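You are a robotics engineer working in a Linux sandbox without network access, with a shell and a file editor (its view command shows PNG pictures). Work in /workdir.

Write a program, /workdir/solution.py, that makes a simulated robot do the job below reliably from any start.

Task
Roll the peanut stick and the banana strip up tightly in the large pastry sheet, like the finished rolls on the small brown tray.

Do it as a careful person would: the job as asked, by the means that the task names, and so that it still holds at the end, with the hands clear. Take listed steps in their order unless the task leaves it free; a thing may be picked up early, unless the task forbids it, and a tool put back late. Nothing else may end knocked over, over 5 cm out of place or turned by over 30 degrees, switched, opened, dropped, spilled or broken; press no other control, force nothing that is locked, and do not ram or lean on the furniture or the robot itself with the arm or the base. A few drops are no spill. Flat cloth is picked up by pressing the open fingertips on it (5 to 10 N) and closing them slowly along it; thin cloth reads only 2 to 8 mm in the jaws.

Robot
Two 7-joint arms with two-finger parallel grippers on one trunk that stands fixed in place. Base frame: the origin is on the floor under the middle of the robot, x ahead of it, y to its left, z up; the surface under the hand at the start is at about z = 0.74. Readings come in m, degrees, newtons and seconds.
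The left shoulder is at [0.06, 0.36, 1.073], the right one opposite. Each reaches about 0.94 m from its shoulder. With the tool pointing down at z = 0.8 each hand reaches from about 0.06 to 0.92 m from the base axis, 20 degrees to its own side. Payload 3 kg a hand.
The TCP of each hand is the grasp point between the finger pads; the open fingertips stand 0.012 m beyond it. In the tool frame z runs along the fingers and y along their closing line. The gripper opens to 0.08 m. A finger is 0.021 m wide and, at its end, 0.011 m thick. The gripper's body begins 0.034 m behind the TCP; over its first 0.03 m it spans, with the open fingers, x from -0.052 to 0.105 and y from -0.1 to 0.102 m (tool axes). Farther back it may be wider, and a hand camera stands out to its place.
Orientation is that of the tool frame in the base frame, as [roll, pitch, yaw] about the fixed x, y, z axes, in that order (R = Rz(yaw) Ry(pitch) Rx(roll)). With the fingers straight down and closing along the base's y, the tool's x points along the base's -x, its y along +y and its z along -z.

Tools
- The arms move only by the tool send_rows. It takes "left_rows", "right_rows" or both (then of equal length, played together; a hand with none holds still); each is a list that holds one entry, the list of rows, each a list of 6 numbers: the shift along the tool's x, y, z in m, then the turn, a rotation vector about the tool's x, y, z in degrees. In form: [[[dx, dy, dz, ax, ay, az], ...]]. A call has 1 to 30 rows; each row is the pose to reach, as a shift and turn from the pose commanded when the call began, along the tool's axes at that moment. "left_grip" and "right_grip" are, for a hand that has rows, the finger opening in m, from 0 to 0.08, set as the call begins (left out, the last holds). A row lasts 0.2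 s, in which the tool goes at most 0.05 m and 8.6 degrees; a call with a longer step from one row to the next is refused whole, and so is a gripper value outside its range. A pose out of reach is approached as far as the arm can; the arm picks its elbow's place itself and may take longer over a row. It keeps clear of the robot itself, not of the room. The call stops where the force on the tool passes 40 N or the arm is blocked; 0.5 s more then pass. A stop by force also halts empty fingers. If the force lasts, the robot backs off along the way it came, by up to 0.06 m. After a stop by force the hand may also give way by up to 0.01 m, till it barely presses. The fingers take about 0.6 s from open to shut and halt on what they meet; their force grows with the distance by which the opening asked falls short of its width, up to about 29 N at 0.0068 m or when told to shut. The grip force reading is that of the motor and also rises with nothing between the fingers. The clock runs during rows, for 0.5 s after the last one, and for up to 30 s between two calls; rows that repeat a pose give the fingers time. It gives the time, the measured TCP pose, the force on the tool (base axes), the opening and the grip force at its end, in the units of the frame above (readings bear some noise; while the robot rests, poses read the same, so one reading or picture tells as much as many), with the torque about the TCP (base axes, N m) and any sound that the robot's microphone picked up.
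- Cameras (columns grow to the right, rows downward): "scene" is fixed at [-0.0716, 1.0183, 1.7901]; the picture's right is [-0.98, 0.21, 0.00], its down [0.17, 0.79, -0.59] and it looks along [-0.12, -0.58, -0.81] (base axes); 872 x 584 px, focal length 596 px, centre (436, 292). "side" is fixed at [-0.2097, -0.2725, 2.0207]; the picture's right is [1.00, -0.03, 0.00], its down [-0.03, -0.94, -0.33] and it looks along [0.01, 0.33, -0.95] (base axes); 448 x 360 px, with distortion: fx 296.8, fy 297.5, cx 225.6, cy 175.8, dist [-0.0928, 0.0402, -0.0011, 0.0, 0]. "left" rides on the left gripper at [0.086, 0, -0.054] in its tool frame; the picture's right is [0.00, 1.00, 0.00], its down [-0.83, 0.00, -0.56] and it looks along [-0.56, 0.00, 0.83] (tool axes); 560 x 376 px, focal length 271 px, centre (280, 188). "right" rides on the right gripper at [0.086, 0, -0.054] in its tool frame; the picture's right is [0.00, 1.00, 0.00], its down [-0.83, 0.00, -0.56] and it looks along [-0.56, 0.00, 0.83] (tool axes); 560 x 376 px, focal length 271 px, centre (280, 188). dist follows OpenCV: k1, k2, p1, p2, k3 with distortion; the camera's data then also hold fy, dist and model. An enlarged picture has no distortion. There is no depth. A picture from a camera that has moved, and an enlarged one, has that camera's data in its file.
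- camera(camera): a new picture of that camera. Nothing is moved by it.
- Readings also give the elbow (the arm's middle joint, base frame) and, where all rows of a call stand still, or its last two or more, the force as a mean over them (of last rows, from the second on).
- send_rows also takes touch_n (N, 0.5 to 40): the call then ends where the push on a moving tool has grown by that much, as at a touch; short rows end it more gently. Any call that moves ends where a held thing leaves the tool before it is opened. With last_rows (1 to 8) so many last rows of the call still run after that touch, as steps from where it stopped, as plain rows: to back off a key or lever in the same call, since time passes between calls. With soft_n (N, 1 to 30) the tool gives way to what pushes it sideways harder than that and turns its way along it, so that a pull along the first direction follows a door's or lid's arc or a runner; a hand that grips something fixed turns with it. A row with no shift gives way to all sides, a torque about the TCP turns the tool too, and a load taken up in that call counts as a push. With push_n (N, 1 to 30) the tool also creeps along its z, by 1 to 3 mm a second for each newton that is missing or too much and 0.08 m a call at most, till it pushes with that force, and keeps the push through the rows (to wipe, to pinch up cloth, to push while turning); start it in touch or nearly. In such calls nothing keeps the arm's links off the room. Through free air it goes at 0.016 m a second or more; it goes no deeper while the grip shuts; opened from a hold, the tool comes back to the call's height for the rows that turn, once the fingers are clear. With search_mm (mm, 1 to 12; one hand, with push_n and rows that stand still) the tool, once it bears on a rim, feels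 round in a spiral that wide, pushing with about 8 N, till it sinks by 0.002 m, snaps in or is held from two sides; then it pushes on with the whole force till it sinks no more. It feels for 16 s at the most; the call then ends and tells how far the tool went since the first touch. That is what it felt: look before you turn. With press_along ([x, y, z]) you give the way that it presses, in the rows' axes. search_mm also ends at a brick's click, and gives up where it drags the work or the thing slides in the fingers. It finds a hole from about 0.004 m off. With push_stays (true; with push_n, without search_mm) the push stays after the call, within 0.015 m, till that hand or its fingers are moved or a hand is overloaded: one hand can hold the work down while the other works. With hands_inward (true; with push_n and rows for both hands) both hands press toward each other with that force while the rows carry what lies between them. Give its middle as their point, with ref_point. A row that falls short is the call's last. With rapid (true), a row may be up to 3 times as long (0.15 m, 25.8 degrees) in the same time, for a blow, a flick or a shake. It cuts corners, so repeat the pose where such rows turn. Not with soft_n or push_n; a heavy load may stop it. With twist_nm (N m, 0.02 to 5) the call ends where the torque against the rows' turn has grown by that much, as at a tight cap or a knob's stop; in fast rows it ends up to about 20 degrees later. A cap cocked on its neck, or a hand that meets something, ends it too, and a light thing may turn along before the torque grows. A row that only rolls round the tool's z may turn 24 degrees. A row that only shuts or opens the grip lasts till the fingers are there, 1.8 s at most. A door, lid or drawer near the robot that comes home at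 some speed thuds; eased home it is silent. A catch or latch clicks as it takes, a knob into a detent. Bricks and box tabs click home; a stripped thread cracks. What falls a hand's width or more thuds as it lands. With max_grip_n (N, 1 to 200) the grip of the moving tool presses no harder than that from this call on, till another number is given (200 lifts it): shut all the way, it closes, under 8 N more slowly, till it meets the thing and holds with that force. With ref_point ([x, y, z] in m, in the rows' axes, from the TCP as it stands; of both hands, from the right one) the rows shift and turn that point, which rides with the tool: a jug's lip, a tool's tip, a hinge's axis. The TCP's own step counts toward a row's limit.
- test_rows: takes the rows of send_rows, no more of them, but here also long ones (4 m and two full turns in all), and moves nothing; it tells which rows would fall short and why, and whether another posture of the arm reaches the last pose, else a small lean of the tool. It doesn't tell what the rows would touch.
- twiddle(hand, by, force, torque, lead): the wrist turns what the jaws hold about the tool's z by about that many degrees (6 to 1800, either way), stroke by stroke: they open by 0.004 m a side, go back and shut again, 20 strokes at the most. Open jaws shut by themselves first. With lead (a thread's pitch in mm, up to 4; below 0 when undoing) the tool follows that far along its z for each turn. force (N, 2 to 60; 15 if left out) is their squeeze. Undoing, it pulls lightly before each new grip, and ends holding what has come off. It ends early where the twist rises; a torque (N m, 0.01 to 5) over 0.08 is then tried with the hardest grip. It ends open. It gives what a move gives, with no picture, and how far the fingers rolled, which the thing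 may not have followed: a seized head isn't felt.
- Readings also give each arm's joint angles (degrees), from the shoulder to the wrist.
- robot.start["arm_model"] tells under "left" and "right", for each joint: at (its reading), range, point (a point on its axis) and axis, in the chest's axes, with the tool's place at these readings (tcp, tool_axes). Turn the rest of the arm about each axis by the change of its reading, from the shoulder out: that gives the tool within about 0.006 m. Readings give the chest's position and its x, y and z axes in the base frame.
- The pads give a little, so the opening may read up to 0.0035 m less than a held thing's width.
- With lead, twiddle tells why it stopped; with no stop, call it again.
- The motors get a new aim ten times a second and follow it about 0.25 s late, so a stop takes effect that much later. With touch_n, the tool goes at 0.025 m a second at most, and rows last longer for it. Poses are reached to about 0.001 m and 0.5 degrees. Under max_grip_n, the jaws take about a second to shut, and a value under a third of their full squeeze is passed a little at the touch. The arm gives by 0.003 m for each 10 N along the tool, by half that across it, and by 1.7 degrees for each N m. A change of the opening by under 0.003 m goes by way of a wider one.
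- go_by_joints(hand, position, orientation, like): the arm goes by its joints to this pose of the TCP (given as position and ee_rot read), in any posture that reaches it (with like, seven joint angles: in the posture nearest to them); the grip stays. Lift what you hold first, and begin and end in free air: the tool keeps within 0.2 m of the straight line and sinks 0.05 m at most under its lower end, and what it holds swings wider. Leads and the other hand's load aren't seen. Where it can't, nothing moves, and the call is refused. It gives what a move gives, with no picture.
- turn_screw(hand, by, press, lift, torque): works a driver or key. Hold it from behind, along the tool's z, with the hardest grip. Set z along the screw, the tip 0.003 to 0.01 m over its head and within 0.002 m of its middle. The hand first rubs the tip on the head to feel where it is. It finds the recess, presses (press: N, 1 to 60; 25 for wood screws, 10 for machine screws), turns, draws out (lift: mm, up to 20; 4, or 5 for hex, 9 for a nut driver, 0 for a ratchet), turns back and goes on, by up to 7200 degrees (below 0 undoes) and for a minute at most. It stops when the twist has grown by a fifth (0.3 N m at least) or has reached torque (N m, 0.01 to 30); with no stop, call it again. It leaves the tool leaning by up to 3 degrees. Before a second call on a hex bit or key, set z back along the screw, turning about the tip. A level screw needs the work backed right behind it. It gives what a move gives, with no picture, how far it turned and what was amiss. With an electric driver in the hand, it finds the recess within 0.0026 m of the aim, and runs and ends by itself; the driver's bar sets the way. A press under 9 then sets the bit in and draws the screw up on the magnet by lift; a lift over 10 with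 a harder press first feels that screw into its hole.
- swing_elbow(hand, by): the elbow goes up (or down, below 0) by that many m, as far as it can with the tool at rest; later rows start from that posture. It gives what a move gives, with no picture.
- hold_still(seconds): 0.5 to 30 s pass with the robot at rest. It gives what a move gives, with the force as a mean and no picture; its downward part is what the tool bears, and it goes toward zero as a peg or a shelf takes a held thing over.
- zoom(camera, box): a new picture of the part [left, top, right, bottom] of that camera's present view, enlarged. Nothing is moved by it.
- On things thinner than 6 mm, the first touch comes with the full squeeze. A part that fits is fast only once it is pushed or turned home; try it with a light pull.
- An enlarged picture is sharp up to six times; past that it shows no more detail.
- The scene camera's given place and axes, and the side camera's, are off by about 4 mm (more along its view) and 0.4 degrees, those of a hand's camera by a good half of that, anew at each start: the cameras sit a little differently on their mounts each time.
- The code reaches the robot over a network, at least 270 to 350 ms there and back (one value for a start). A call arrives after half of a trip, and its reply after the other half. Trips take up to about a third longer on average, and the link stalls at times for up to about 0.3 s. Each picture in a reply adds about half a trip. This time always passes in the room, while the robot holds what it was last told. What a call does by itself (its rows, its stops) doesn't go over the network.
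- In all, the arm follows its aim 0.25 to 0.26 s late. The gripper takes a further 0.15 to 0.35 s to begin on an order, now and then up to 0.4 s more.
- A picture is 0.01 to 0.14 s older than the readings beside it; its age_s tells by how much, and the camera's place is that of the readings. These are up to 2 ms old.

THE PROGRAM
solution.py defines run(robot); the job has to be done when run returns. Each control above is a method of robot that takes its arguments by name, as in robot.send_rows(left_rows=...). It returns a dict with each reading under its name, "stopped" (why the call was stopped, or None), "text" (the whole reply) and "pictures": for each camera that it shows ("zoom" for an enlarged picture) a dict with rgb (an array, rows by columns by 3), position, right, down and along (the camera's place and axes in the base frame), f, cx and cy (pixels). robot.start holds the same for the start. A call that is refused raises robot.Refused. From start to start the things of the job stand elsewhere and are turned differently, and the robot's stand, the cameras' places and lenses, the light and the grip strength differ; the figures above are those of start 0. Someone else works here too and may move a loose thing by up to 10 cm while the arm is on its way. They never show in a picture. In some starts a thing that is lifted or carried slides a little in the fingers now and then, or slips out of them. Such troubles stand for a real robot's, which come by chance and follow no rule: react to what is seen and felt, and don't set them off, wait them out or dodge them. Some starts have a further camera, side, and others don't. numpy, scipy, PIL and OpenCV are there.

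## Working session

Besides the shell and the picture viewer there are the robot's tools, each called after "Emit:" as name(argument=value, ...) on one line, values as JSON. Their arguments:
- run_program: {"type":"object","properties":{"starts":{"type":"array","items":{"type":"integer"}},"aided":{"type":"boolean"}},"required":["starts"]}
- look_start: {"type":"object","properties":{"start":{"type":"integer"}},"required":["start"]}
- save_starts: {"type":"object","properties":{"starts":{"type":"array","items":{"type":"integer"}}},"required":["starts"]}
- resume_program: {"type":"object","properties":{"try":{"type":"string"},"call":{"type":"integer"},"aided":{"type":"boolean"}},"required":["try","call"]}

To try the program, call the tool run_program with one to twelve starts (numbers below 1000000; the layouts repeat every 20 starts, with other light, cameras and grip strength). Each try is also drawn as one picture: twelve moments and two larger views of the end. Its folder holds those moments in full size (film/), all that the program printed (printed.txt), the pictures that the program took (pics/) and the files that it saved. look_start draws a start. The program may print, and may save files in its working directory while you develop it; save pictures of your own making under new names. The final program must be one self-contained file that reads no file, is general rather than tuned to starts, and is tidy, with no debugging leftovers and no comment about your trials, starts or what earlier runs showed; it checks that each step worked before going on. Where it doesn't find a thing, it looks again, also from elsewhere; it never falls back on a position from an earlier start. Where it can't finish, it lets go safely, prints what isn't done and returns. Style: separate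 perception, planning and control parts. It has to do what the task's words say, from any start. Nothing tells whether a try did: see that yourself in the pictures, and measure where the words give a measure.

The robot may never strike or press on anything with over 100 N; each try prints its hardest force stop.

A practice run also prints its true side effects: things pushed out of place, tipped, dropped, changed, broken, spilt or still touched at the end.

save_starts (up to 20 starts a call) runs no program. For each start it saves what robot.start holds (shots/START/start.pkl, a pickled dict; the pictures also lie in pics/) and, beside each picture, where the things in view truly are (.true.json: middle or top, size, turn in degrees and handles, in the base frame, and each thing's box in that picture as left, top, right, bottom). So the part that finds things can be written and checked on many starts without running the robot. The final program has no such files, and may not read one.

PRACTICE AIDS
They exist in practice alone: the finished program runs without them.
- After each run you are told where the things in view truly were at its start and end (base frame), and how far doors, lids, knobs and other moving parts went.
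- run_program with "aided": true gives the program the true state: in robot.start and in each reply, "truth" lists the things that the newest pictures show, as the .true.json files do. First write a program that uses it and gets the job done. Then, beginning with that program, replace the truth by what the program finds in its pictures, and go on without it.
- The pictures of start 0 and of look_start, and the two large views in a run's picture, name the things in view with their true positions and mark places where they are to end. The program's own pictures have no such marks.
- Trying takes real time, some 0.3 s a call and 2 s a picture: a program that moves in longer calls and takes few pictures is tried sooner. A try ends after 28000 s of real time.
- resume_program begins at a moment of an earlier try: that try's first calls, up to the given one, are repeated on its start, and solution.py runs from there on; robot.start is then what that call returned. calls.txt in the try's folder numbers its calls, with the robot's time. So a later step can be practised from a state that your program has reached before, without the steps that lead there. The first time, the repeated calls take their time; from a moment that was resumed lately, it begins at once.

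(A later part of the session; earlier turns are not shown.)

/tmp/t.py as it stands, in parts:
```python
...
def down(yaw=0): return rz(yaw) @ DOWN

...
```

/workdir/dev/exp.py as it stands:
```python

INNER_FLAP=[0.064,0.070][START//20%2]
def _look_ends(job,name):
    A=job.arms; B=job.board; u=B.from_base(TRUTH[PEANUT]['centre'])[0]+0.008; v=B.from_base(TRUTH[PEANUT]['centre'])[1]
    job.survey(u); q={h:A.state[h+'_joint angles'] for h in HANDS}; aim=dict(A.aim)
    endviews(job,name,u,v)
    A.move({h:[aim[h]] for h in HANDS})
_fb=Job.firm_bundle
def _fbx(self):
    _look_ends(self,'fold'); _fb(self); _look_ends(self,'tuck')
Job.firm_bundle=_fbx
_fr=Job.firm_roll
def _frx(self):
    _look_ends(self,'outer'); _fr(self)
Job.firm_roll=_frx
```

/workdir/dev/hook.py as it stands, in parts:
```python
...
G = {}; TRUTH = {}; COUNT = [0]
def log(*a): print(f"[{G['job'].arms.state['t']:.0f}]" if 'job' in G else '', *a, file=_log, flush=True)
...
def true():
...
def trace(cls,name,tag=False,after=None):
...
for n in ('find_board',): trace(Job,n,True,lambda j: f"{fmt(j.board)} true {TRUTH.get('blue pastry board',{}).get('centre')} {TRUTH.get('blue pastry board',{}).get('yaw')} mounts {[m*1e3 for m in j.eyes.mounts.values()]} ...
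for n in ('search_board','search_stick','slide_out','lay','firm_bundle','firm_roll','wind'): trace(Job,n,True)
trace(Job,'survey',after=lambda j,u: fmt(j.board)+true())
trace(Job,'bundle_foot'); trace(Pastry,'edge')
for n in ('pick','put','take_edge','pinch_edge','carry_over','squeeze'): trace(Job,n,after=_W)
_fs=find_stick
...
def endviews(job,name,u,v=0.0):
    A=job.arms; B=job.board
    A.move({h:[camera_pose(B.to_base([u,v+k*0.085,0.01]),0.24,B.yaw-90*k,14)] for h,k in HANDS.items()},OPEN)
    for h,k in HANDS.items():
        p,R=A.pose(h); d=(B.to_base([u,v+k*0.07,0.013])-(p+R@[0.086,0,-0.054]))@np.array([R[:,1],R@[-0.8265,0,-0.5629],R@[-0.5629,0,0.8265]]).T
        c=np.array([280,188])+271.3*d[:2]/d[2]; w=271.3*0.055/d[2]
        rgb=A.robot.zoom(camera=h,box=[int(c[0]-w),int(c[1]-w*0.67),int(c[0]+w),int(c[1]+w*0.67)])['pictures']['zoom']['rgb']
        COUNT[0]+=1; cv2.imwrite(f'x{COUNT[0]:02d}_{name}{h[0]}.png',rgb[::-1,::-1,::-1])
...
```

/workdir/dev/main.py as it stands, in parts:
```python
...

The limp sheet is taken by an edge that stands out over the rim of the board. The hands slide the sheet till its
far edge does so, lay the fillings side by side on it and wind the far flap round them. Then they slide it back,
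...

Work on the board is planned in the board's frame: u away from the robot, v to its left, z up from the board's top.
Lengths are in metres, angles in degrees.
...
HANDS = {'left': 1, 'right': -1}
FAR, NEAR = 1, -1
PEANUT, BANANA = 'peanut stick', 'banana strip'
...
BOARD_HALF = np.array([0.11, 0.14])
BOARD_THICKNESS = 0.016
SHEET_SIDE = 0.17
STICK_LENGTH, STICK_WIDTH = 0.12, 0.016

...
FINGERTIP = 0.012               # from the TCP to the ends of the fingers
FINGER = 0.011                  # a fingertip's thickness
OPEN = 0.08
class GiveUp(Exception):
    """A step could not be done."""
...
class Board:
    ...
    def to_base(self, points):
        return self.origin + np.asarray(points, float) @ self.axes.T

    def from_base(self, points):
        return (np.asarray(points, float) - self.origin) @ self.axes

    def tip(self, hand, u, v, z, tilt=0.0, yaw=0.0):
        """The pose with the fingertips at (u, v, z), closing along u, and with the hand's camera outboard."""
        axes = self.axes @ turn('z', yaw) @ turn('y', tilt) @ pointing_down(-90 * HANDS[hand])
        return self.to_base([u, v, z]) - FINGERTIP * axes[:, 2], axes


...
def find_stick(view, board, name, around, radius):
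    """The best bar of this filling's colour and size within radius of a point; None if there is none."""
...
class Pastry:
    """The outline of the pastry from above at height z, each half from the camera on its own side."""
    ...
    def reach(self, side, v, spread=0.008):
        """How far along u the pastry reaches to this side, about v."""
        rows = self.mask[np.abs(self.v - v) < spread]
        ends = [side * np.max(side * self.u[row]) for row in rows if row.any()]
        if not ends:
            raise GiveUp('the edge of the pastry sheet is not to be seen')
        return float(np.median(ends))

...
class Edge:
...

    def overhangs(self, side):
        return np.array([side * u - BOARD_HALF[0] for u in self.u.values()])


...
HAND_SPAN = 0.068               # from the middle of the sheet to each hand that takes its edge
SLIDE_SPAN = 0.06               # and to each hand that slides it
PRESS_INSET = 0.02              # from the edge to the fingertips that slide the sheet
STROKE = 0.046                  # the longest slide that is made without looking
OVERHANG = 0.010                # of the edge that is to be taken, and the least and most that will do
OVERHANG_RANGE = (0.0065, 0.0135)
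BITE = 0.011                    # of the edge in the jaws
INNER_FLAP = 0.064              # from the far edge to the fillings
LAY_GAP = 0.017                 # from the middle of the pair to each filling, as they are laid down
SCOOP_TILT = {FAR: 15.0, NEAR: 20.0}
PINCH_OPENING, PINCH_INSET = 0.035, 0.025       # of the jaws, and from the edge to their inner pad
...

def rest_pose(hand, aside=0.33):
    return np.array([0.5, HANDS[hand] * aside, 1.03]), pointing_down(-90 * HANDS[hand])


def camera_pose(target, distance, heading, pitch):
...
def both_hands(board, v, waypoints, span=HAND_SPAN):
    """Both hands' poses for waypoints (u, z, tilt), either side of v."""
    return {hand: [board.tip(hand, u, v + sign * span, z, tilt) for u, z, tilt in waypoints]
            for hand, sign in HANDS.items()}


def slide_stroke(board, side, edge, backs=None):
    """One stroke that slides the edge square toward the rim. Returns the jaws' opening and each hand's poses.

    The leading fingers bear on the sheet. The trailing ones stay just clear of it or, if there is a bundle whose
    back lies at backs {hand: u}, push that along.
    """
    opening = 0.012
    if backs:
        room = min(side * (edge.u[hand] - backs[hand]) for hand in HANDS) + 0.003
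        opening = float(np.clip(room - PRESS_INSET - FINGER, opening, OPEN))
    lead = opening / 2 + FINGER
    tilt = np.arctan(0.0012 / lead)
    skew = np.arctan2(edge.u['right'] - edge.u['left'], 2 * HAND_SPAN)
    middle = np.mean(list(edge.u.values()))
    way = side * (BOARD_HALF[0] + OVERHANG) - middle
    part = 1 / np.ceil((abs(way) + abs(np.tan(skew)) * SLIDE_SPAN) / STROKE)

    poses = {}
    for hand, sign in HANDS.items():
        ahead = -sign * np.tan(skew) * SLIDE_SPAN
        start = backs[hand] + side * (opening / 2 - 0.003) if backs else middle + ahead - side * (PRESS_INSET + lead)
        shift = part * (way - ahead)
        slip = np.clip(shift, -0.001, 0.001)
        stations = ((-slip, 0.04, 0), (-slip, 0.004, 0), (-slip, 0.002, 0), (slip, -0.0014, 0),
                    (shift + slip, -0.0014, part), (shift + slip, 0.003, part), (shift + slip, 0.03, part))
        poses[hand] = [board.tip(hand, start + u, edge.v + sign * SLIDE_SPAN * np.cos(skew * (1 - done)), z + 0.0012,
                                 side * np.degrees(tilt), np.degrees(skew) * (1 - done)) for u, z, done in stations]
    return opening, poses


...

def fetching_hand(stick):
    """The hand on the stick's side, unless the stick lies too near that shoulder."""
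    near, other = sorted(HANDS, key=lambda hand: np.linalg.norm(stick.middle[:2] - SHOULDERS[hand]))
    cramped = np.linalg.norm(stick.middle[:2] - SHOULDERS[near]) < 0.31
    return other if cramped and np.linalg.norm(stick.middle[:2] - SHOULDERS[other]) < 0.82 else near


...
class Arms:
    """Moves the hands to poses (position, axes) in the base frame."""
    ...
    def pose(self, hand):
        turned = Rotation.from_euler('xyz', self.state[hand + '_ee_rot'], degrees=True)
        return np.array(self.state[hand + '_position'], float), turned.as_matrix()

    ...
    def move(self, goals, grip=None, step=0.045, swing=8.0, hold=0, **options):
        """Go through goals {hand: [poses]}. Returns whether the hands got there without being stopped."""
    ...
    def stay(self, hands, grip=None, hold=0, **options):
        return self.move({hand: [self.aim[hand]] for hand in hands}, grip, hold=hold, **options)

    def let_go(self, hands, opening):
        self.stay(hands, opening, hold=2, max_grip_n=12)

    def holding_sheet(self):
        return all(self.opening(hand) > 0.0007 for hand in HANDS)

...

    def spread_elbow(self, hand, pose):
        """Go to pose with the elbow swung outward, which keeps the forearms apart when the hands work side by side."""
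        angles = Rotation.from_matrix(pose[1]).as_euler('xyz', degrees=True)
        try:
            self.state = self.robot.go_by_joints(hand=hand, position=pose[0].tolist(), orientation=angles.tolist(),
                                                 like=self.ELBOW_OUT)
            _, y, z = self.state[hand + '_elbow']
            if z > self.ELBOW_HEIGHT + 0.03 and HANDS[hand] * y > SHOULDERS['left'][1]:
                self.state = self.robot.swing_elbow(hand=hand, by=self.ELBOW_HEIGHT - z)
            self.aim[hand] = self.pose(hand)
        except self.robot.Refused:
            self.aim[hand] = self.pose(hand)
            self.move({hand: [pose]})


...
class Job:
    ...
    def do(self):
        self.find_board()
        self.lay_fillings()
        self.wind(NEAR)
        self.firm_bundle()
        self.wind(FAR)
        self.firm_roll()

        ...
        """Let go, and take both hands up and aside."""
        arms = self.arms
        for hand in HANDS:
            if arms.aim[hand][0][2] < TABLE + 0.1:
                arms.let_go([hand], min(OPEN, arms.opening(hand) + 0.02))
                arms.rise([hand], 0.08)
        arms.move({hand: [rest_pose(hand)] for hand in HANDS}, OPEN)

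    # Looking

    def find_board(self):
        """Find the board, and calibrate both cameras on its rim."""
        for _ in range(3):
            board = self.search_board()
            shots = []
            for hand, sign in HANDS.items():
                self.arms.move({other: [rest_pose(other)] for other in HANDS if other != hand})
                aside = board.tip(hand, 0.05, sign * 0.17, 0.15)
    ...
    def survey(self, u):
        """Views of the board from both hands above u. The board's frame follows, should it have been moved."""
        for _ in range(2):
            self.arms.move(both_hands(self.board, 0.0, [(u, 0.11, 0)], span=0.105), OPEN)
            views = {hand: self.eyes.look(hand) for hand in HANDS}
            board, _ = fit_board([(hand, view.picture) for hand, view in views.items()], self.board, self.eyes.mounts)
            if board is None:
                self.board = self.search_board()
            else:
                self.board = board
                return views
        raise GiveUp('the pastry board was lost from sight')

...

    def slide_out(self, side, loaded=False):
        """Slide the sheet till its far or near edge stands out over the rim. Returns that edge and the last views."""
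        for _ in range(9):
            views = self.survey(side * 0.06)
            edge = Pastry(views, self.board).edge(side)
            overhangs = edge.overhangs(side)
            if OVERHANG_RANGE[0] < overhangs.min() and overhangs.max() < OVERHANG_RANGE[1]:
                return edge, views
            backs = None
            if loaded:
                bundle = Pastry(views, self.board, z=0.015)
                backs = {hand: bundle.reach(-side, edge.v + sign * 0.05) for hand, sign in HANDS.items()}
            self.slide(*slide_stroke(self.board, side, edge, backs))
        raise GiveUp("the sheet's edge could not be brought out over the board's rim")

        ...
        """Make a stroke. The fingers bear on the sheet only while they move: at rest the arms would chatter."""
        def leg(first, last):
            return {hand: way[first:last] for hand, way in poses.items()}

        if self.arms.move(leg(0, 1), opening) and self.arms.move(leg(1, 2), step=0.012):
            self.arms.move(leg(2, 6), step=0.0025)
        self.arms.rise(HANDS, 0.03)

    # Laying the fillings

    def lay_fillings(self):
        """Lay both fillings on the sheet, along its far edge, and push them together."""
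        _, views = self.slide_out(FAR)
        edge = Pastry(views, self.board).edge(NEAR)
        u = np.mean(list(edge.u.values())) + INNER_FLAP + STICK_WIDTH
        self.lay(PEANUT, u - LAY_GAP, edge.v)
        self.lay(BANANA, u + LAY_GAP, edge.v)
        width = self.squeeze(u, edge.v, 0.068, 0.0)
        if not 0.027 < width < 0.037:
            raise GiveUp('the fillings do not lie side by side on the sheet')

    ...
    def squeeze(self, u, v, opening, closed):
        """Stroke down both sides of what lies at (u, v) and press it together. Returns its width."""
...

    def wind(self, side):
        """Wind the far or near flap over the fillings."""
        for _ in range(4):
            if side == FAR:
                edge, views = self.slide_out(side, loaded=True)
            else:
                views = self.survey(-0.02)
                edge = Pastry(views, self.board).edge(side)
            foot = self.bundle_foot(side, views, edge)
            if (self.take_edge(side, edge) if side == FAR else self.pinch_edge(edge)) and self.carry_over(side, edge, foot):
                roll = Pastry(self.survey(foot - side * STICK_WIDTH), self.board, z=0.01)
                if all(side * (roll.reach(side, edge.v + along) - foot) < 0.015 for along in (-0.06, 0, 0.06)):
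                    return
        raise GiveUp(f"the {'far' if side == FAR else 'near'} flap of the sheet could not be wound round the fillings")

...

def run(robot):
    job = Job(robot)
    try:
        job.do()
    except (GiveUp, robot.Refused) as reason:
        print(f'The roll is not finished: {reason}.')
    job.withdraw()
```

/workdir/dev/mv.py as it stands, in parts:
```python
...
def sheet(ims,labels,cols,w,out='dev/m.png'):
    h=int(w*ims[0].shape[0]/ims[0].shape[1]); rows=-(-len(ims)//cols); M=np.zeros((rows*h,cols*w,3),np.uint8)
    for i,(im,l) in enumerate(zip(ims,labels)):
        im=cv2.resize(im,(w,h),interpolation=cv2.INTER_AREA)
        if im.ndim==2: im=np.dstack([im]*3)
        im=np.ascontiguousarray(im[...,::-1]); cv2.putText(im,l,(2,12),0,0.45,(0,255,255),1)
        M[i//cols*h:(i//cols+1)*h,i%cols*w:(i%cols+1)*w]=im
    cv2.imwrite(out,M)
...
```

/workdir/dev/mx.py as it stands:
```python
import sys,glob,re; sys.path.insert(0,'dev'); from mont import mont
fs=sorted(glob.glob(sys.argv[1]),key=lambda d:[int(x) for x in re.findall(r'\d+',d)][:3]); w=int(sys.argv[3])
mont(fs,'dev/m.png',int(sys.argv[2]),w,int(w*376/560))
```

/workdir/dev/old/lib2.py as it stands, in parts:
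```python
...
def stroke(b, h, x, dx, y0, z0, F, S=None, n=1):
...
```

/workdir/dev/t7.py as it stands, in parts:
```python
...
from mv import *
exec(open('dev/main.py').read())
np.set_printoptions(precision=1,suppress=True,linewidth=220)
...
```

```bash
cd /workdir; python3 - <<'E'
s=open('dev/main.py').read()
def rep(a,b,n=1):
    global s
    assert s.count(a)==n,(a,s.count(a))
    s=s.replace(a,b)
def between(a,b,new):
    global s
    i=s.index(a); j=s.index(b,i); s=s[:i]+new+s[j:]

between('The limp sheet is taken','Work on the board', '''The hands slide the limp sheet till its far edge stands out over the rim of the board, lay the fillings side by side
on it, scoop that edge up and wind the far flap round them. Then they pinch up the near edge, wind the near flap
taut round the bundle and smooth the seam down.

''')
rep("SHEET_SIDE = 0.17\n","")
between('BITE = 0.011','\n\n\ndef rest_pose','''INNER_FLAP = 0.064              # from the far edge to the fillings
LAY_GAP = 0.017                 # from the middle of the pair to each filling, as they are laid down''')
between('def slide_stroke(','def fetching_hand','''def slide_stroke(board, edge):
    """Each hand's poses for one stroke that slides the far edge square toward the rim, under the leading fingers."""
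    lead = SLIDE_OPENING / 2 + FINGER
    tilt = np.degrees(np.arctan(0.0012 / lead))
    skew = np.arctan2(edge.u['right'] - edge.u['left'], 2 * HAND_SPAN)
    way = BOARD_HALF[0] + OVERHANG - edge.middle
    part = 1 / np.ceil((abs(way) + abs(np.tan(skew)) * SLIDE_SPAN) / STROKE)

    poses = {}
    for hand, sign in HANDS.items():
        ahead = -sign * np.tan(skew) * SLIDE_SPAN
        start = edge.middle + ahead - PRESS_INSET - lead
        shift = part * (way - ahead)
        slip = np.clip(shift, -0.001, 0.001)
        stations = ((-slip, 0.04, 0), (-slip, 0.004, 0), (-slip, 0.002, 0), (slip, -0.0014, 0),
                    (shift + slip, -0.0014, part), (shift + slip, 0.003, part))
        poses[hand] = [board.tip(hand, start + u, edge.v + sign * SLIDE_SPAN * np.cos(skew * (1 - done)), z + 0.0012,
                                 tilt, np.degrees(skew) * (1 - done)) for u, z, done in stations]
    return poses


class Scoop:
    """The way of the outer fingers up under the overhanging far edge, and of the inner ones toward them."""

    TILT, DEPTH, LIFT, SLOPE = np.radians(15.0), 0.009, 0.003, 0.5
    OPENING = (DEPTH + 0.0025) / np.sin(TILT)

    def __init__(self, board, edge):
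        self.board, self.v = board, edge.v
        self.touch = edge.overhangs - self.DEPTH * np.tan(self.TILT)

    def poses(self, stations, opening):
        """Both hands' poses for stations (out, z) of the outer fingertips, out being counted from the rim."""
        poses = {hand: [] for hand in HANDS}
        for outs, z in stations:
            for (hand, sign), out in zip(HANDS.items(), np.broadcast_to(outs, 2)):
                u = BOARD_HALF[0] + out - np.cos(self.TILT) * opening / 2
                poses[hand].append(self.board.tip(hand, u, self.v + sign * HAND_SPAN, z + np.sin(self.TILT) * opening / 2,
                                                  np.degrees(self.TILT)))
        return poses

    def beside(self, z):
        return self.poses([(self.touch + 0.006, z)], self.OPENING)

    def lift(self):
        return self.poses([(np.maximum(self.touch - 0.001 - self.SLOPE * (z + self.DEPTH), 0.002), z)
                           for z in (-self.DEPTH, -0.005, 0.0, self.LIFT)], self.OPENING)

    def closing(self):
        """(opening, poses) in small steps, so that the outer fingers stay under the edge."""
        openings = np.linspace(self.OPENING, 0, int(np.ceil(self.OPENING / 0.009)) + 1)[1:]
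        return [(opening, self.poses([(max(-0.006, -0.002 - 0.003 * i), self.LIFT)], opening))
                for i, opening in enumerate(openings)]


def pinch_poses(board, edge, z):
    """Both hands astride the near edge, with the inner fingers over the sheet."""
    return {hand: [board.tip(hand, edge.u[hand] + PINCH_INSET - PINCH_OPENING / 2, edge.v + sign * HAND_SPAN, z)]
            for hand, sign in HANDS.items()}


@dataclass
class Flap:
    side: int
    bite: float                 # how much of the flap the jaws take up
    drag: float                 # how far taking it draws the fillings along
    tilt: float                 # of the hands as they take it
    height: float               # of the bundle under it
    taut: float                 # how far it is drawn beyond its length

    def arc(self, edge, foot):
        """Waypoints (u, z, tilt) that carry the edge over the bundle, whose foot is at u = foot, and draw it taut."""
        side, lean = self.side, -self.side * 25.0
        length = abs(edge.middle - foot) - self.bite
        radius = length - self.height + 0.003
        foot += side * self.drag
        rise = [(foot + side * 0.85 * length * np.cos(angle), 0.85 * length * np.sin(angle), self.tilt * part)
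                for angle, part in zip(np.radians([25, 45, 65]), (1.0, 0.67, 0.33))]
        over = [(foot - side * slack * radius * np.sin(angle), self.height + slack * radius * np.cos(angle), lean * part)
                for angle, slack, part in zip(np.radians([0, 25, 50, 70]), (0.9, 0.92, 0.95, 1.0), (0, 0.3, 0.6, 0.9))]
        return rise + over + [(foot - side * (radius + self.taut), self.height + 0.005, lean)]


FAR_FLAP = Flap(FAR, bite=0.011, drag=0.0, tilt=15.0, height=0.0175, taut=0.003)
NEAR_FLAP = Flap(NEAR, bite=0.018, drag=0.010, tilt=0.0, height=0.0195, taut=0.006)


''')
rep("STROKE = 0.046 ","SLIDE_OPENING = 0.012\nSTROKE = 0.046 ")
rep("LAY_GAP = 0.017 ","PINCH_OPENING = 0.035\nPINCH_INSET = 0.025             # from the edge to the inner pad of the jaws that pinch it\nLAY_GAP = 0.017 ")
rep('''    def overhangs(self, side):
        return np.array([side * u - BOARD_HALF[0] for u in self.u.values()])
''','''    @property
    def middle(self):
        return float(np.mean(list(self.u.values())))

    @property
    def overhangs(self):
        return np.abs(list(self.u.values())) - BOARD_HALF[0]
''')
rep('''        self.wind(NEAR)
        self.firm_bundle()
        self.wind(FAR)
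''','''        self.wind_far_flap()
        self.firm_bundle()
        self.wind_near_flap()
''')
rep('''            for hand, sign in HANDS.items():
                self.arms.move({other: [rest_pose(other)] for other in HANDS if other != hand})
                aside = board.tip(hand, 0.05, sign * 0.17, 0.15)
                self.arms.spread_elbow(hand, aside)
''','''            for hand, sign in HANDS.items():
                aside = self.spread_elbow(hand, board)
''')
rep('''    # Looking
''','''    def spread_elbow(self, hand, board):
        """Bring the hand to its side of the board with the elbow out. Returns its pose."""
        aside = board.tip(hand, 0.05, HANDS[hand] * 0.17, 0.15)
        self.arms.move({other: [rest_pose(other)] for other in HANDS if other != hand})
        self.arms.spread_elbow(hand, aside)
        return aside

    # Looking
''')
rep('''            self.arms.move(both_hands(self.board, 0.0, [(u, 0.11, 0)], span=0.105), OPEN)
            views =''','''            above = both_hands(self.board, 0.0, [(u, 0.11, 0)], span=0.105)
            self.arms.move(above, OPEN)
            for hand in self.arms.elbows_in():
                self.spread_elbow(hand, self.board)
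                self.arms.move(above)
            views =''')
rep('''    def spread_elbow(self, hand, pose):''','''    def elbows_in(self):
        return [hand for hand in HANDS if self.state[hand + '_elbow'][2] > self.ELBOW_HEIGHT + 0.12]

    def spread_elbow(self, hand, pose):''')
between('    def slide_out(','    # Laying the fillings','''    def slide_out(self):
        """Slide the sheet till its far edge stands out over the rim. Returns that edge and the last views."""
        for _ in range(9):
            views = self.survey(0.06)
            edge = Pastry(views, self.board).edge(FAR)
            if OVERHANG_RANGE[0] < edge.overhangs.min() and edge.overhangs.max() < OVERHANG_RANGE[1]:
                return edge, views
            self.slide(slide_stroke(self.board, edge))
        raise GiveUp("the sheet's edge could not be brought out over the board's rim")

    def slide(self, poses):
        """Make a stroke. The fingers bear on the sheet only while they move: at rest the arms would chatter."""
        def leg(first, last):
            return {hand: way[first:last] for hand, way in poses.items()}

        if self.arms.move(leg(0, 1), SLIDE_OPENING) and self.arms.move(leg(1, 2), step=0.012):
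            self.arms.move(leg(2, None), step=0.0025)
        self.arms.rise(HANDS, 0.03)

''')
rep('''        _, views = self.slide_out(FAR)
        edge = Pastry(views, self.board).edge(NEAR)
        u = np.mean(list(edge.u.values())) + INNER_FLAP + STICK_WIDTH
''','''        edge, _ = self.slide_out()
        u = edge.middle - INNER_FLAP - STICK_WIDTH
''')
between('    def wind(self, side)','def run(robot)','''    def wind_far_flap(self):
        for _ in range(4):
            edge, views = self.slide_out()
            foot = self.fillings_reach(views, edge)
            if self.scoop_edge(edge) and self.carry_over(FAR_FLAP, edge, foot) and self.is_wound(FAR, edge, foot):
                return
        raise GiveUp('the far flap of the sheet could not be wound round the fillings')

    def wind_near_flap(self):
        for _ in range(4):
            views = self.survey(-0.02)
            edge = Pastry(views, self.board).edge(NEAR)
            foot = Pastry(views, self.board, z=0.015).reach(FAR, edge.v, spread=0.04) - 2 * STICK_WIDTH - 0.003
            if self.pinch_edge(edge) and self.carry_over(NEAR_FLAP, edge, foot) and self.is_wound(NEAR, edge, foot):
                return
        raise GiveUp('the near flap of the sheet could not be wound round the fillings')

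    def fillings_reach(self, views, edge):
        """The u of the fillings' far side."""
        around, middles = self.board.to_base([0.03, edge.v, 0]), []
        for name in (PEANUT, BANANA):
            sticks = list(filter(None, [find_stick(view, self.board, name, around, 0.12) for view in views.values()]))
            if not sticks:
                raise GiveUp(f'the {name} is no longer on the sheet')
            middles.append(np.mean([self.board.from_base(stick.middle)[0] for stick in sticks]))
        return max(middles) + STICK_WIDTH / 2

    def is_wound(self, side, edge, foot):
        """Whether nothing of this side's flap is left lying on the board."""
        roll = Pastry(self.survey(foot - side * STICK_WIDTH), self.board, z=0.01)
        return all(side * (roll.reach(side, edge.v + along) - foot) < 0.025 for along in (-0.06, 0, 0.06))

    def scoop_edge(self, edge):
        """Take the overhanging far edge in both hands. Returns whether both hold it; if not, they let go again."""
        arms, scoop = self.arms, Scoop(self.board, edge)
        if (arms.move(scoop.beside(0.04), scoop.OPENING) and arms.move(scoop.beside(0.03), step=0.012)
                and arms.move(scoop.beside(-scoop.DEPTH), step=0.012) and arms.move(scoop.lift(), step=0.003)):
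            for opening, poses in scoop.closing():
                arms.move(poses, opening, hold=0 if opening else 3)
            if arms.holding_sheet():
                return True
        self.leave_edge()
        return False

    def pinch_edge(self, edge):
        """Pinch up the near edge in both hands. Returns whether both hold it; if not, they let go again."""
        arms = self.arms
        if (arms.move(pinch_poses(self.board, edge, 0.03), PINCH_OPENING)
                and arms.move(pinch_poses(self.board, edge, 0.004), step=0.012) and arms.stay(HANDS, hold=5, push_n=8)):
            arms.stay(HANDS, 0.0, hold=4, push_n=8)
            if any(arms.move(pinch_poses(self.board, edge, 0.006), 0.0, hold=2) for _ in range(3)) and arms.holding_sheet():
                return True
        arms.rise(HANDS, 0.002)
        self.leave_edge()
        return False

    def leave_edge(self):
        self.arms.let_go(HANDS, 0.04)
        self.arms.rise(HANDS, 0.04, step=0.008)

    def carry_over(self, flap, edge, foot):
        """Carry the held edge over the bundle and stroke it out. If it slips, lay it back and return False."""
        arms, arc = self.arms, flap.arc(edge, foot)
        way_back = {hand: [arms.aim[hand]] for hand in HANDS}
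        for waypoints in (arc[:3], arc[3:6]):
            poses = both_hands(self.board, edge.v, waypoints)
            if not (arms.move(poses, step=0.007, swing=4) and arms.holding_sheet()):
                arms.move(way_back, step=0.007, swing=4)
                self.leave_edge()
                return False
            way_back = {hand: poses[hand][::-1] + way_back[hand] for hand in HANDS}
        arms.move(both_hands(self.board, edge.v, arc[6:]), step=0.007, swing=4)
        arms.stay(HANDS, 0.008)
        u, z, tilt = arc[-1]
        away = [(u - flap.side * 0.012, z + 0.002, tilt), (u - flap.side * 0.02, 0.055, 0)]
        arms.move(both_hands(self.board, edge.v, away), step=0.006)
        return True

    def firm_bundle(self):
        """Stroke the end of the inner flap down beside the fillings."""
        bundle = Pastry(self.survey(0.04), self.board, z=0.012)
        v = bundle.edge(NEAR).v
        self.squeeze(bundle.reach(FAR, v, spread=0.04) - 0.0185, v, 0.044, 0.036)

    def firm_roll(self):
        """Stroke the seam down and press the roll together."""
        roll = Pastry(self.survey(0.04), self.board, z=0.012)
        for along in (0.0, -0.04, 0.04):
            self.squeeze(roll.reach(NEAR, roll.middle + along, spread=0.02) + 0.0195, roll.middle + along, 0.047, 0.037)


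''')
open('dev/main.py','w').write(s)

h=open('dev/hook.py').read()
h=h.replace("'firm_roll','wind')","'firm_roll','wind_far_flap','wind_near_flap')").replace("trace(Job,'bundle_foot')","trace(Job,'fillings_reach'); trace(Job,'is_wound'); trace(Arms,'spread_elbow')").replace("'take_edge'","'scoop_edge'")
open('dev/hook.py','w').write(h)
open('dev/exp.py','w').write('''
def _truth(job,name):
    for t in job.arms.robot.camera(camera='scene').get('truth',[]): TRUTH[t['name']]=t
    log('   TRUTH',name,true())
def _look_ends(job,name):
    A=job.arms; B=job.board; u=B.from_base(TRUTH[PEANUT]['centre'])[0]+0.008; v=B.from_base(TRUTH[PEANUT]['centre'])[1]
    job.survey(u); aim=dict(A.aim)
    endviews(job,name,u,v)
    A.move({h:[aim[h]] for h in HANDS})
_fr=Job.firm_roll
def _frx(self):
    _look_ends(self,'outer'); _fr(self)
Job.firm_roll=_frx
_am=Arms.move
def _amx(self,goals,*a,**k):
    r=_am(self,goals,*a,**k)
    if G.get('tag')=='windnearflap' and len(goals)==2 and (k.get('step')==0.007 or k.get('hold')==2): _truth(G['job'],str(np.round(G['job'].board.from_base(self.aim['left'][0]+FINGERTIP*self.aim['left'][1][:,2])*1e3)))
    return r
Arms.move=_amx
''')
E
cat dev/main.py dev/hook.py dev/exp.py > solution.py; python3 -c "import solution"; python3 -m pyflakes dev/main.py 2>/dev/null | head
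```

```text
(no output)
```

Emit:
run_program(starts=[712,729,726,721,733,730], aided=true)

```text
start 712: the program ran to its end; ended at 358 s after 180 calls; force stops 0; side effects: none; picture: runs/041_start712/film.png
truly, at the start (base frame, m): large pastry sheet middle [0.329, 0.0, 0.756]; peanut stick middle [0.328, 0.275, 0.752], turned -88.0 degrees; banana strip middle [0.413, 0.26, 0.752], turned -90.0 degrees; finished pastry roll middle [0.656, 0.06, 0.754], turned -93.0 degrees; finished pastry roll middle [0.598, 0.059, 0.754], turned -86.0 degrees; small brown tray middle [0.628, 0.06, 0.751], turned -89.0 degrees; filling dish middle [0.385, 0.26, 0.745], turned -90.0 degrees; blue pastry board middle [0.345, 0.007, 0.748], turned -92.0 degrees
truly, at the end (base frame, m): large pastry sheet middle [0.376, 0.005, 0.768]; peanut stick middle [0.366, 0.004, 0.765], turned -92.0 degrees; banana strip middle [0.382, 0.002, 0.765], turned -92.0 degrees; filling dish middle [0.386, 0.262, 0.745], turned -89.0 degrees; blue pastry board middle [0.345, 0.007, 0.748], turned -92.0 degrees; finished pastry roll middle [0.598, 0.059, 0.754], turned -86.0 degrees; small brown tray middle [0.628, 0.06, 0.751], turned -89.0 degrees; finished pastry roll middle [0.656, 0.06, 0.754], turned -93.0 degrees

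start 729: the program ran to its end; ended at 296 s after 161 calls; force stops 0; side effects: none; picture: runs/041_start729/film.png
truly, at the start (base frame, m): large pastry sheet middle [0.329, 0.0, 0.756]; peanut stick middle [0.259, 0.286, 0.748], turned 156.0 degrees; banana strip middle [0.385, 0.3, 0.752], turned 147.0 degrees; finished pastry roll middle [0.61, 0.082, 0.754], turned -80.0 degrees; finished pastry roll middle [0.668, 0.09, 0.754], turned -87.0 degrees; small brown tray middle [0.641, 0.086, 0.751], turned -83.0 degrees; blue pastry board middle [0.362, -0.003, 0.748], turned -91.0 degrees; filling dish middle [0.387, 0.291, 0.745], turned -84.0 degrees
truly, at the end (base frame, m): large pastry sheet middle [0.392, -0.002, 0.768]; peanut stick middle [0.383, -0.002, 0.765], turned 88.0 degrees; banana strip middle [0.399, -0.002, 0.765], turned 88.0 degrees; filling dish middle [0.387, 0.291, 0.745], turned -84.0 degrees; blue pastry board middle [0.363, -0.003, 0.748], turned -91.0 degrees; finished pastry roll middle [0.61, 0.082, 0.754], turned -80.0 degrees; small brown tray middle [0.641, 0.086, 0.751], turned -83.0 degrees; finished pastry roll middle [0.668, 0.09, 0.754], turned -87.0 degrees

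start 726: the program ran to its end; ended at 306 s after 160 calls; force stops 0; side effects: none; picture: runs/041_start726/film.png
truly, at the start (base frame, m): large pastry sheet middle [0.479, -0.15, 0.756]; peanut stick middle [0.402, 0.085, 0.748], turned -73.0 degrees; banana strip middle [0.563, 0.11, 0.752], turned -90.0 degrees; filling dish middle [0.535, 0.11, 0.745], turned -90.0 degrees; blue pastry board middle [0.512, -0.153, 0.748], turned -98.0 degrees; finished pastry roll middle [0.751, 0.022, 0.754], turned -81.0 degrees; small brown tray middle [0.781, 0.026, 0.751], turned -84.0 degrees; finished pastry roll middle [0.808, 0.029, 0.754], turned -88.0 degrees
truly, at the end (base frame, m): large pastry sheet middle [0.54, -0.155, 0.768]; peanut stick middle [0.531, -0.155, 0.765], turned -96.0 degrees; banana strip middle [0.547, -0.156, 0.765], turned -96.0 degrees; filling dish middle [0.535, 0.11, 0.745], turned -90.0 degrees; finished pastry roll middle [0.751, 0.022, 0.754], turned -81.0 degrees; small brown tray middle [0.781, 0.026, 0.751], turned -84.0 degrees; blue pastry board middle [0.512, -0.153, 0.748], turned -98.0 degrees; finished pastry roll middle [0.808, 0.029, 0.754], turned -88.0 degrees

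start 721: the program ran to its end; ended at 296 s after 160 calls; force stops 0; side effects: none; picture: runs/041_start721/film.png
truly, at the start (base frame, m): large pastry sheet middle [0.429, -0.15, 0.756]; peanut stick middle [0.457, 0.11, 0.752], turned -90.0 degrees; banana strip middle [0.57, 0.19, 0.748], turned -95.0 degrees; filling dish middle [0.485, 0.11, 0.745], turned -90.0 degrees; blue pastry board middle [0.47, -0.147, 0.748], turned -96.0 degrees; finished pastry roll middle [0.716, -0.062, 0.754], turned -91.0 degrees
truly, at the end (base frame, m): large pastry sheet middle [0.5, -0.155, 0.768]; peanut stick middle [0.491, -0.155, 0.765], turned -96.0 degrees; banana strip middle [0.507, -0.156, 0.765], turned -96.0 degrees; filling dish middle [0.485, 0.11, 0.745], turned -90.0 degrees; blue pastry board middle [0.471, -0.147, 0.748], turned -96.0 degrees; finished pastry roll middle [0.716, -0.062, 0.754], turned -91.0 degrees; small brown tray middle [0.746, -0.064, 0.751], turned -94.0 degrees; finished pastry roll middle [0.774, -0.066, 0.754], turned -98.0 degrees

start 733: the program ran to its end; ended at 306 s after 159 calls; force stops 0; side effects: none; picture: runs/041_start733/film.png
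truly, at the start (base frame, m): large pastry sheet middle [0.379, 0.05, 0.756]; peanut stick middle [0.552, 0.379, 0.748], turned 101.0 degrees; banana strip middle [0.465, 0.29, 0.752], turned -105.0 degrees; finished pastry roll middle [0.658, 0.096, 0.754], turned -115.0 degrees; finished pastry roll middle [0.709, 0.068, 0.754], turned -122.0 degrees; small brown tray middle [0.685, 0.081, 0.751], turned -118.0 degrees; blue pastry board middle [0.39, 0.053, 0.748], turned -84.0 degrees; filling dish middle [0.435, 0.31, 0.745], turned -90.0 degrees
truly, at the end (base frame, m): large pastry sheet middle [0.429, 0.05, 0.766]; peanut stick middle [0.418, 0.045, 0.765], turned 95.0 degrees; banana strip middle [0.434, 0.049, 0.765], turned -85.0 degrees; filling dish middle [0.435, 0.31, 0.745], turned -90.0 degrees; blue pastry board middle [0.39, 0.053, 0.748], turned -84.0 degrees; finished pastry roll middle [0.658, 0.096, 0.754], turned -115.0 degrees; small brown tray middle [0.685, 0.081, 0.751], turned -118.0 degrees; finished pastry roll middle [0.709, 0.068, 0.754], turned -122.0 degrees

start 730: the program ran to its end; ended at 296 s after 160 calls; force stops 0; side effects: none; picture: runs/041_start730/film.png
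truly, at the start (base frame, m): large pastry sheet middle [0.479, -0.05, 0.755]; peanut stick middle [0.4, 0.232, 0.748], turned -69.0 degrees; banana strip middle [0.694, 0.234, 0.748], turned 42.0 degrees; blue pastry board middle [0.526, -0.041, 0.748], turned -86.0 degrees; filling dish middle [0.535, 0.21, 0.745], turned -90.0 degrees; finished pastry roll middle [0.766, -0.048, 0.754], turned -89.0 degrees; small brown tray middle [0.797, -0.05, 0.751], turned -92.0 degrees; finished pastry roll middle [0.824, -0.051, 0.754], turned -96.0 degrees
truly, at the end (base frame, m): large pastry sheet middle [0.563, -0.049, 0.766]; peanut stick middle [0.551, -0.049, 0.765], turned -86.0 degrees; banana strip middle [0.567, -0.049, 0.765], turned 94.0 degrees; filling dish middle [0.535, 0.21, 0.745], turned -90.0 degrees; blue pastry board middle [0.526, -0.041, 0.748], turned -86.0 degrees; finished pastry roll middle [0.766, -0.048, 0.754], turned -89.0 degrees; small brown tray middle [0.797, -0.05, 0.751], turned -92.0 degrees; finished pastry roll middle [0.824, -0.051, 0.754], turned -96.0 degrees
```

```bash
cd /workdir; for d in runs/041_*; do echo == $d; grep -E "TRUTH|END|GIVE|FAILED.*(40 N|blocked|None)|spread|pinch|scoop|squeeze" $d/log.txt | cut -c1-150; done; python3 dev/mx.py 'runs/041_*/x*.png' 4 420
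```

```text
== runs/041_start712
[10] spread_elbow left (., .) -> None 
[26] spread_elbow right (., .) -> None 
[172] squeeze 39.9 -5.0 68.0 0.0 -> 31.0 w 0.0723 0.0677 gap 0.392
[179] spread_elbow right (., .) -> None 
[206] scoop_edge Edge(v -5.0 u [121.0, 119.0]) -> True w 0.0015 0.0016 gap 0.266
[237] squeeze 38.0 -2.5 44.0 36.0 -> 36.1 w 0.072 0.0441 gap 0.398
[244] spread_elbow right (., .) -> None 
[258]    TRUTH [-42.  66.   4.]  sheet u[ 46. -44. -44.  42.] v-0 p[19. -2.  9.] b[35. -3.  9.]
[258] pinch_edge Edge(v -2.5 u [-48.2, -50.7]) -> True w 0.0019 0.0018 gap 0.353
[261]    TRUTH [-7. 66. 40.]  sheet u[ 46. -10.  -8.  42.] v-1 p[19. -2.  9.] b[35. -3.  9.]
[264]    TRUTH [38. 64. 41.]  sheet u[51. 10.  9. 47.] v-1 p[19. -2.  9.] b[35. -3.  9.]
[267]    TRUTH [54. 67. 25.]  sheet u[58. 14. 11. 56.] v1 p[23. -1.  9.] b[39. -2.  9.]
[293] spread_elbow right (., .) -> None 
[309] squeeze 30.0 -2.8 47.0 37.0 -> 35.0 w 0.0723 0.0472 gap 0.395
[321] squeeze 29.5 -42.8 47.0 37.0 -> 37.7 w 0.0723 0.0472 gap 0.357
[333] squeeze 30.5 37.2 47.0 37.0 -> 37.8 w 0.0715 0.0472 gap 0.426
[348] spread_elbow right (., .) -> None 
[351] END widths [43.5 40.3 38.5 39.  39.  38.5 38.3 38.  39.8 44.  44.5] bare 5.856753508097038e-12 0.015738197167714435
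== runs/041_start721
[10] spread_elbow left (., .) -> None 
[26] spread_elbow right (., .) -> None 
[147] squeeze 40.1 -2.5 68.0 0.0 -> 30.5 w 0.0683 0.0726 gap 0.385
[174] scoop_edge Edge(v -2.0 u [120.5, 120.0]) -> True w 0.0013 0.0014 gap 0.195
[204] squeeze 38.0 -2.5 44.0 36.0 -> 35.8 w 0.0435 0.0721 gap 0.38
[219]    TRUTH [-43.  65.   3.]  sheet u[ 47. -45. -49.  45.] v-4 p[18. -5.  9.] b[35. -4.  9.]
[219] pinch_edge Edge(v -3.0 u [-49.5, -48.0]) -> True w 0.0013 0.0019 gap 0.297
[222]    TRUTH [-8. 65. 39.]  sheet u[ 47. -12. -13.  45.] v-3 p[18. -4.  9.] b[35. -4.  9.]
[226]    TRUTH [34. 64. 41.]  sheet u[47.  6. 10. 50.] v-3 p[19. -5.  9.] b[35. -4.  9.]
[228]    TRUTH [52. 65. 24.]  sheet u[54. 11. 13. 54.] v-3 p[21. -5.  9.] b[37. -4.  9.]
[258] squeeze 27.5 -3.0 47.0 37.0 -> 36.9 w 0.0468 0.072 gap 0.383
[270] squeeze 28.5 -43.0 47.0 37.0 -> 37.2 w 0.0468 0.0721 gap 0.413
[282] squeeze 27.5 37.0 47.0 37.0 -> 35.3 w 0.0468 0.0725 gap 0.345
[291] END widths [42.  40.5 38.  38.3 39.  39.5 40.5 38.5 39.3 44.8 46. ] bare 1.8742154028294872e-16 0.0008472982794046402
== runs/041_start726
[10] spread_elbow left (., .) -> None 
[28] spread_elbow right (., .) -> None 
[153] squeeze 40.5 4.5 68.0 0.0 -> 31.1 w 0.0683 0.072 gap 0.36
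[180] scoop_edge Edge(v 4.5 u [121.0, 120.5]) -> True w 0.0015 0.0015 gap 0.167
[211] squeeze 36.0 5.8 44.0 36.0 -> 35.8 w 0.0444 0.072 gap 0.358
[224]    TRUTH [-42.  74.   2.]  sheet u[ 44. -43. -46.  36.] v4 p[14.  2.  9.] b[30.  2.  9.]
[224] pinch_edge Edge(v 6.0 u [-48.5, -49.5]) -> True w 0.0016 0.0018 gap 0.28
[227]    TRUTH [-10.  74.  39.]  sheet u[ 44. -13. -13.  37.] v3 p[14.  2.  9.] b[30.  2.  9.]
[231]    TRUTH [35. 74. 40.]  sheet u[48.  8.  8. 42.] v2 p[17.  2.  9.] b[32.  2.  9.]
[233]    TRUTH [47. 75. 25.]  sheet u[50. 10. 11. 52.] v4 p[20.  1.  9.] b[36.  1.  9.]
[265] squeeze 26.0 2.3 47.0 37.0 -> 37.2 w 0.0469 0.0724 gap 0.351
[278] squeeze 27.0 -37.7 47.0 37.0 -> 37.3 w 0.0469 0.0726 gap 0.392
[290] squeeze 25.5 42.3 47.0 37.0 -> 39.3 w 0.0469 0.0715 gap 0.322
[299] END widths [44.  42.8 38.3 39.  40.3 38.5 38.5 38.  38.  42.  45.5] bare 3.547662538991708e-16 0.0038262089093526208
== runs/041_start729
[9] spread_elbow left (., .) -> None 
[24] spread_elbow right (., .) -> None 
[148] squeeze 39.5 3.5 68.0 0.0 -> 31.1 w 0.0681 0.0722 gap 0.379
[154] spread_elbow left (., .) -> None 
[179] scoop_edge Edge(v 3.5 u [119.0, 120.0]) -> True w 0.0016 0.0013 gap 0.256
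[209] squeeze 38.0 2.0 44.0 36.0 -> 35.8 w 0.044 0.0718 gap 0.406
[222]    TRUTH [-45.  71.   3.]  sheet u[ 49. -49. -43.  44.] v3 p[19.  3.  9.] b[35.  4.  9.]
[222] pinch_edge Edge(v 2.5 u [-50.5, -49.0]) -> True w 0.0019 0.0018 gap 0.351
[225]    TRUTH [-8. 70. 40.]  sheet u[ 49. -11.  -9.  44.] v4 p[19.  3.  9.] b[35.  4.  9.]
[228]    TRUTH [35. 70. 41.]  sheet u[50. 49.  8. 10.] v3 p[19.  3.  9.] b[35.  4.  9.]
[231]    TRUTH [51. 72. 23.]  sheet u[55. 52. 10. 12.] v4 p[21.  3.  9.] b[38.  4.  9.]
[260] squeeze 27.5 1.8 47.0 37.0 -> 37.3 w 0.0471 0.0726 gap 0.405
[271] squeeze 28.0 -38.2 47.0 37.0 -> 36.6 w 0.0471 0.0717 gap 0.442
[282] squeeze 28.3 41.8 47.0 37.0 -> 37.1 w 0.0471 0.0718 gap 0.369
[292] END widths [44.  41.5 38.5 39.  40.  40.  39.  38.5 39.5 43.  44.5] bare 2.7908102984257793e-14 0.00224363108476003
== runs/041_start730
[10] spread_elbow left (., .) -> None 
[27] spread_elbow right (., .) -> None 
[149] squeeze 39.5 -9.5 68.0 0.0 -> 31.2 w 0.0683 0.0723 gap 0.37
[174] scoop_edge Edge(v -10.0 u [119.0, 120.0]) -> True w 0.0017 0.0016 gap 0.181
[204] squeeze 40.5 -10.5 44.0 36.0 -> 35.8 w 0.044 0.0721 gap 0.37
[216]    TRUTH [-44.  57.   3.]  sheet u[ 41.  41. -45. -43.] v-10 p[15. -9.  9.] b[ 31. -10.   9.]
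[216] pinch_edge Edge(v -11.0 u [-50.0, -48.5]) -> True w 0.0017 0.0018 gap 0.286
[220]    TRUTH [-7. 56. 42.]  sheet u[ 41.  41. -10.  -6.] v-10 p[15. -9.  9.] b[ 31. -10.   9.]
[224]    TRUTH [42. 58. 43.]  sheet u[51. 50. 10. 12.] v-10 p[20. -9.  9.] b[ 37. -10.   9.]
[226]    TRUTH [58. 56. 25.]  sheet u[62. 59. 13. 15.] v-11 p[ 24. -10.  10.] b[ 41. -11.   9.]
[258] squeeze 31.3 -10.3 47.0 37.0 -> 37.2 w 0.0469 0.0719 gap 0.362
[270] squeeze 32.0 -50.3 47.0 37.0 -> 37.0 w 0.0469 0.0722 gap 0.401
[282] squeeze 31.0 29.7 47.0 37.0 -> 37.6 w 0.0469 0.0724 gap 0.332
[291] END widths [43.  39.3 38.5 40.  40.5 40.3 40.5 40.3 39.5 41.  44. ] bare 1.834933120523306e-15 0.0029630651076634723
== runs/041_start733
[10] spread_elbow left (., .) -> None 
[29] spread_elbow right (., .) -> None 
[152] squeeze 40.3 -7.0 68.0 0.0 -> 30.6 w 0.0722 0.0677 gap 0.398
[179] scoop_edge Edge(v -7.0 u [121.0, 119.5]) -> True w 0.0017 0.0016 gap 0.245
[209] squeeze 40.5 -6.0 44.0 36.0 -> 36.3 w 0.0723 0.044 gap 0.398
[223]    TRUTH [-42.  62.   3.]  sheet u[ 39.  48. -46. -45.] v-8 p[ 17. -11.   9.] b[ 34. -10.   9.]
[223] pinch_edge Edge(v -6.0 u [-49.0, -50.0]) -> True w 0.0016 0.0019 gap 0.337
[227]    TRUTH [-7. 62. 43.]  sheet u[ 39.  48. -11.  -8.] v-8 p[ 17. -11.   9.] b[ 34. -10.   9.]
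[230]    TRUTH [42. 62. 43.]  sheet u[49. 54. 11. 10.] v-9 p[ 20. -11.   9.] b[ 37. -10.   9.]
[232]    TRUTH [59. 62. 24.]  sheet u[63. 60. 16. 13.] v-6 p[ 24. -12.  10.] b[ 42. -10.   9.]
[265] squeeze 33.0 -8.5 47.0 37.0 -> 35.7 w 0.0723 0.047 gap 0.394
[280] squeeze 33.0 -48.5 47.0 37.0 -> 37.6 w 0.0725 0.047 gap 0.355
[292] squeeze 34.5 31.5 47.0 37.0 -> 37.1 w 0.0718 0.047 gap 0.428
[301] END widths [46.5 42.8 40.  41.5 43.  41.8 41.5 40.  38.5 42.5 47. ] bare 1.1425389126910763e-15 0.0025649569928646084
```

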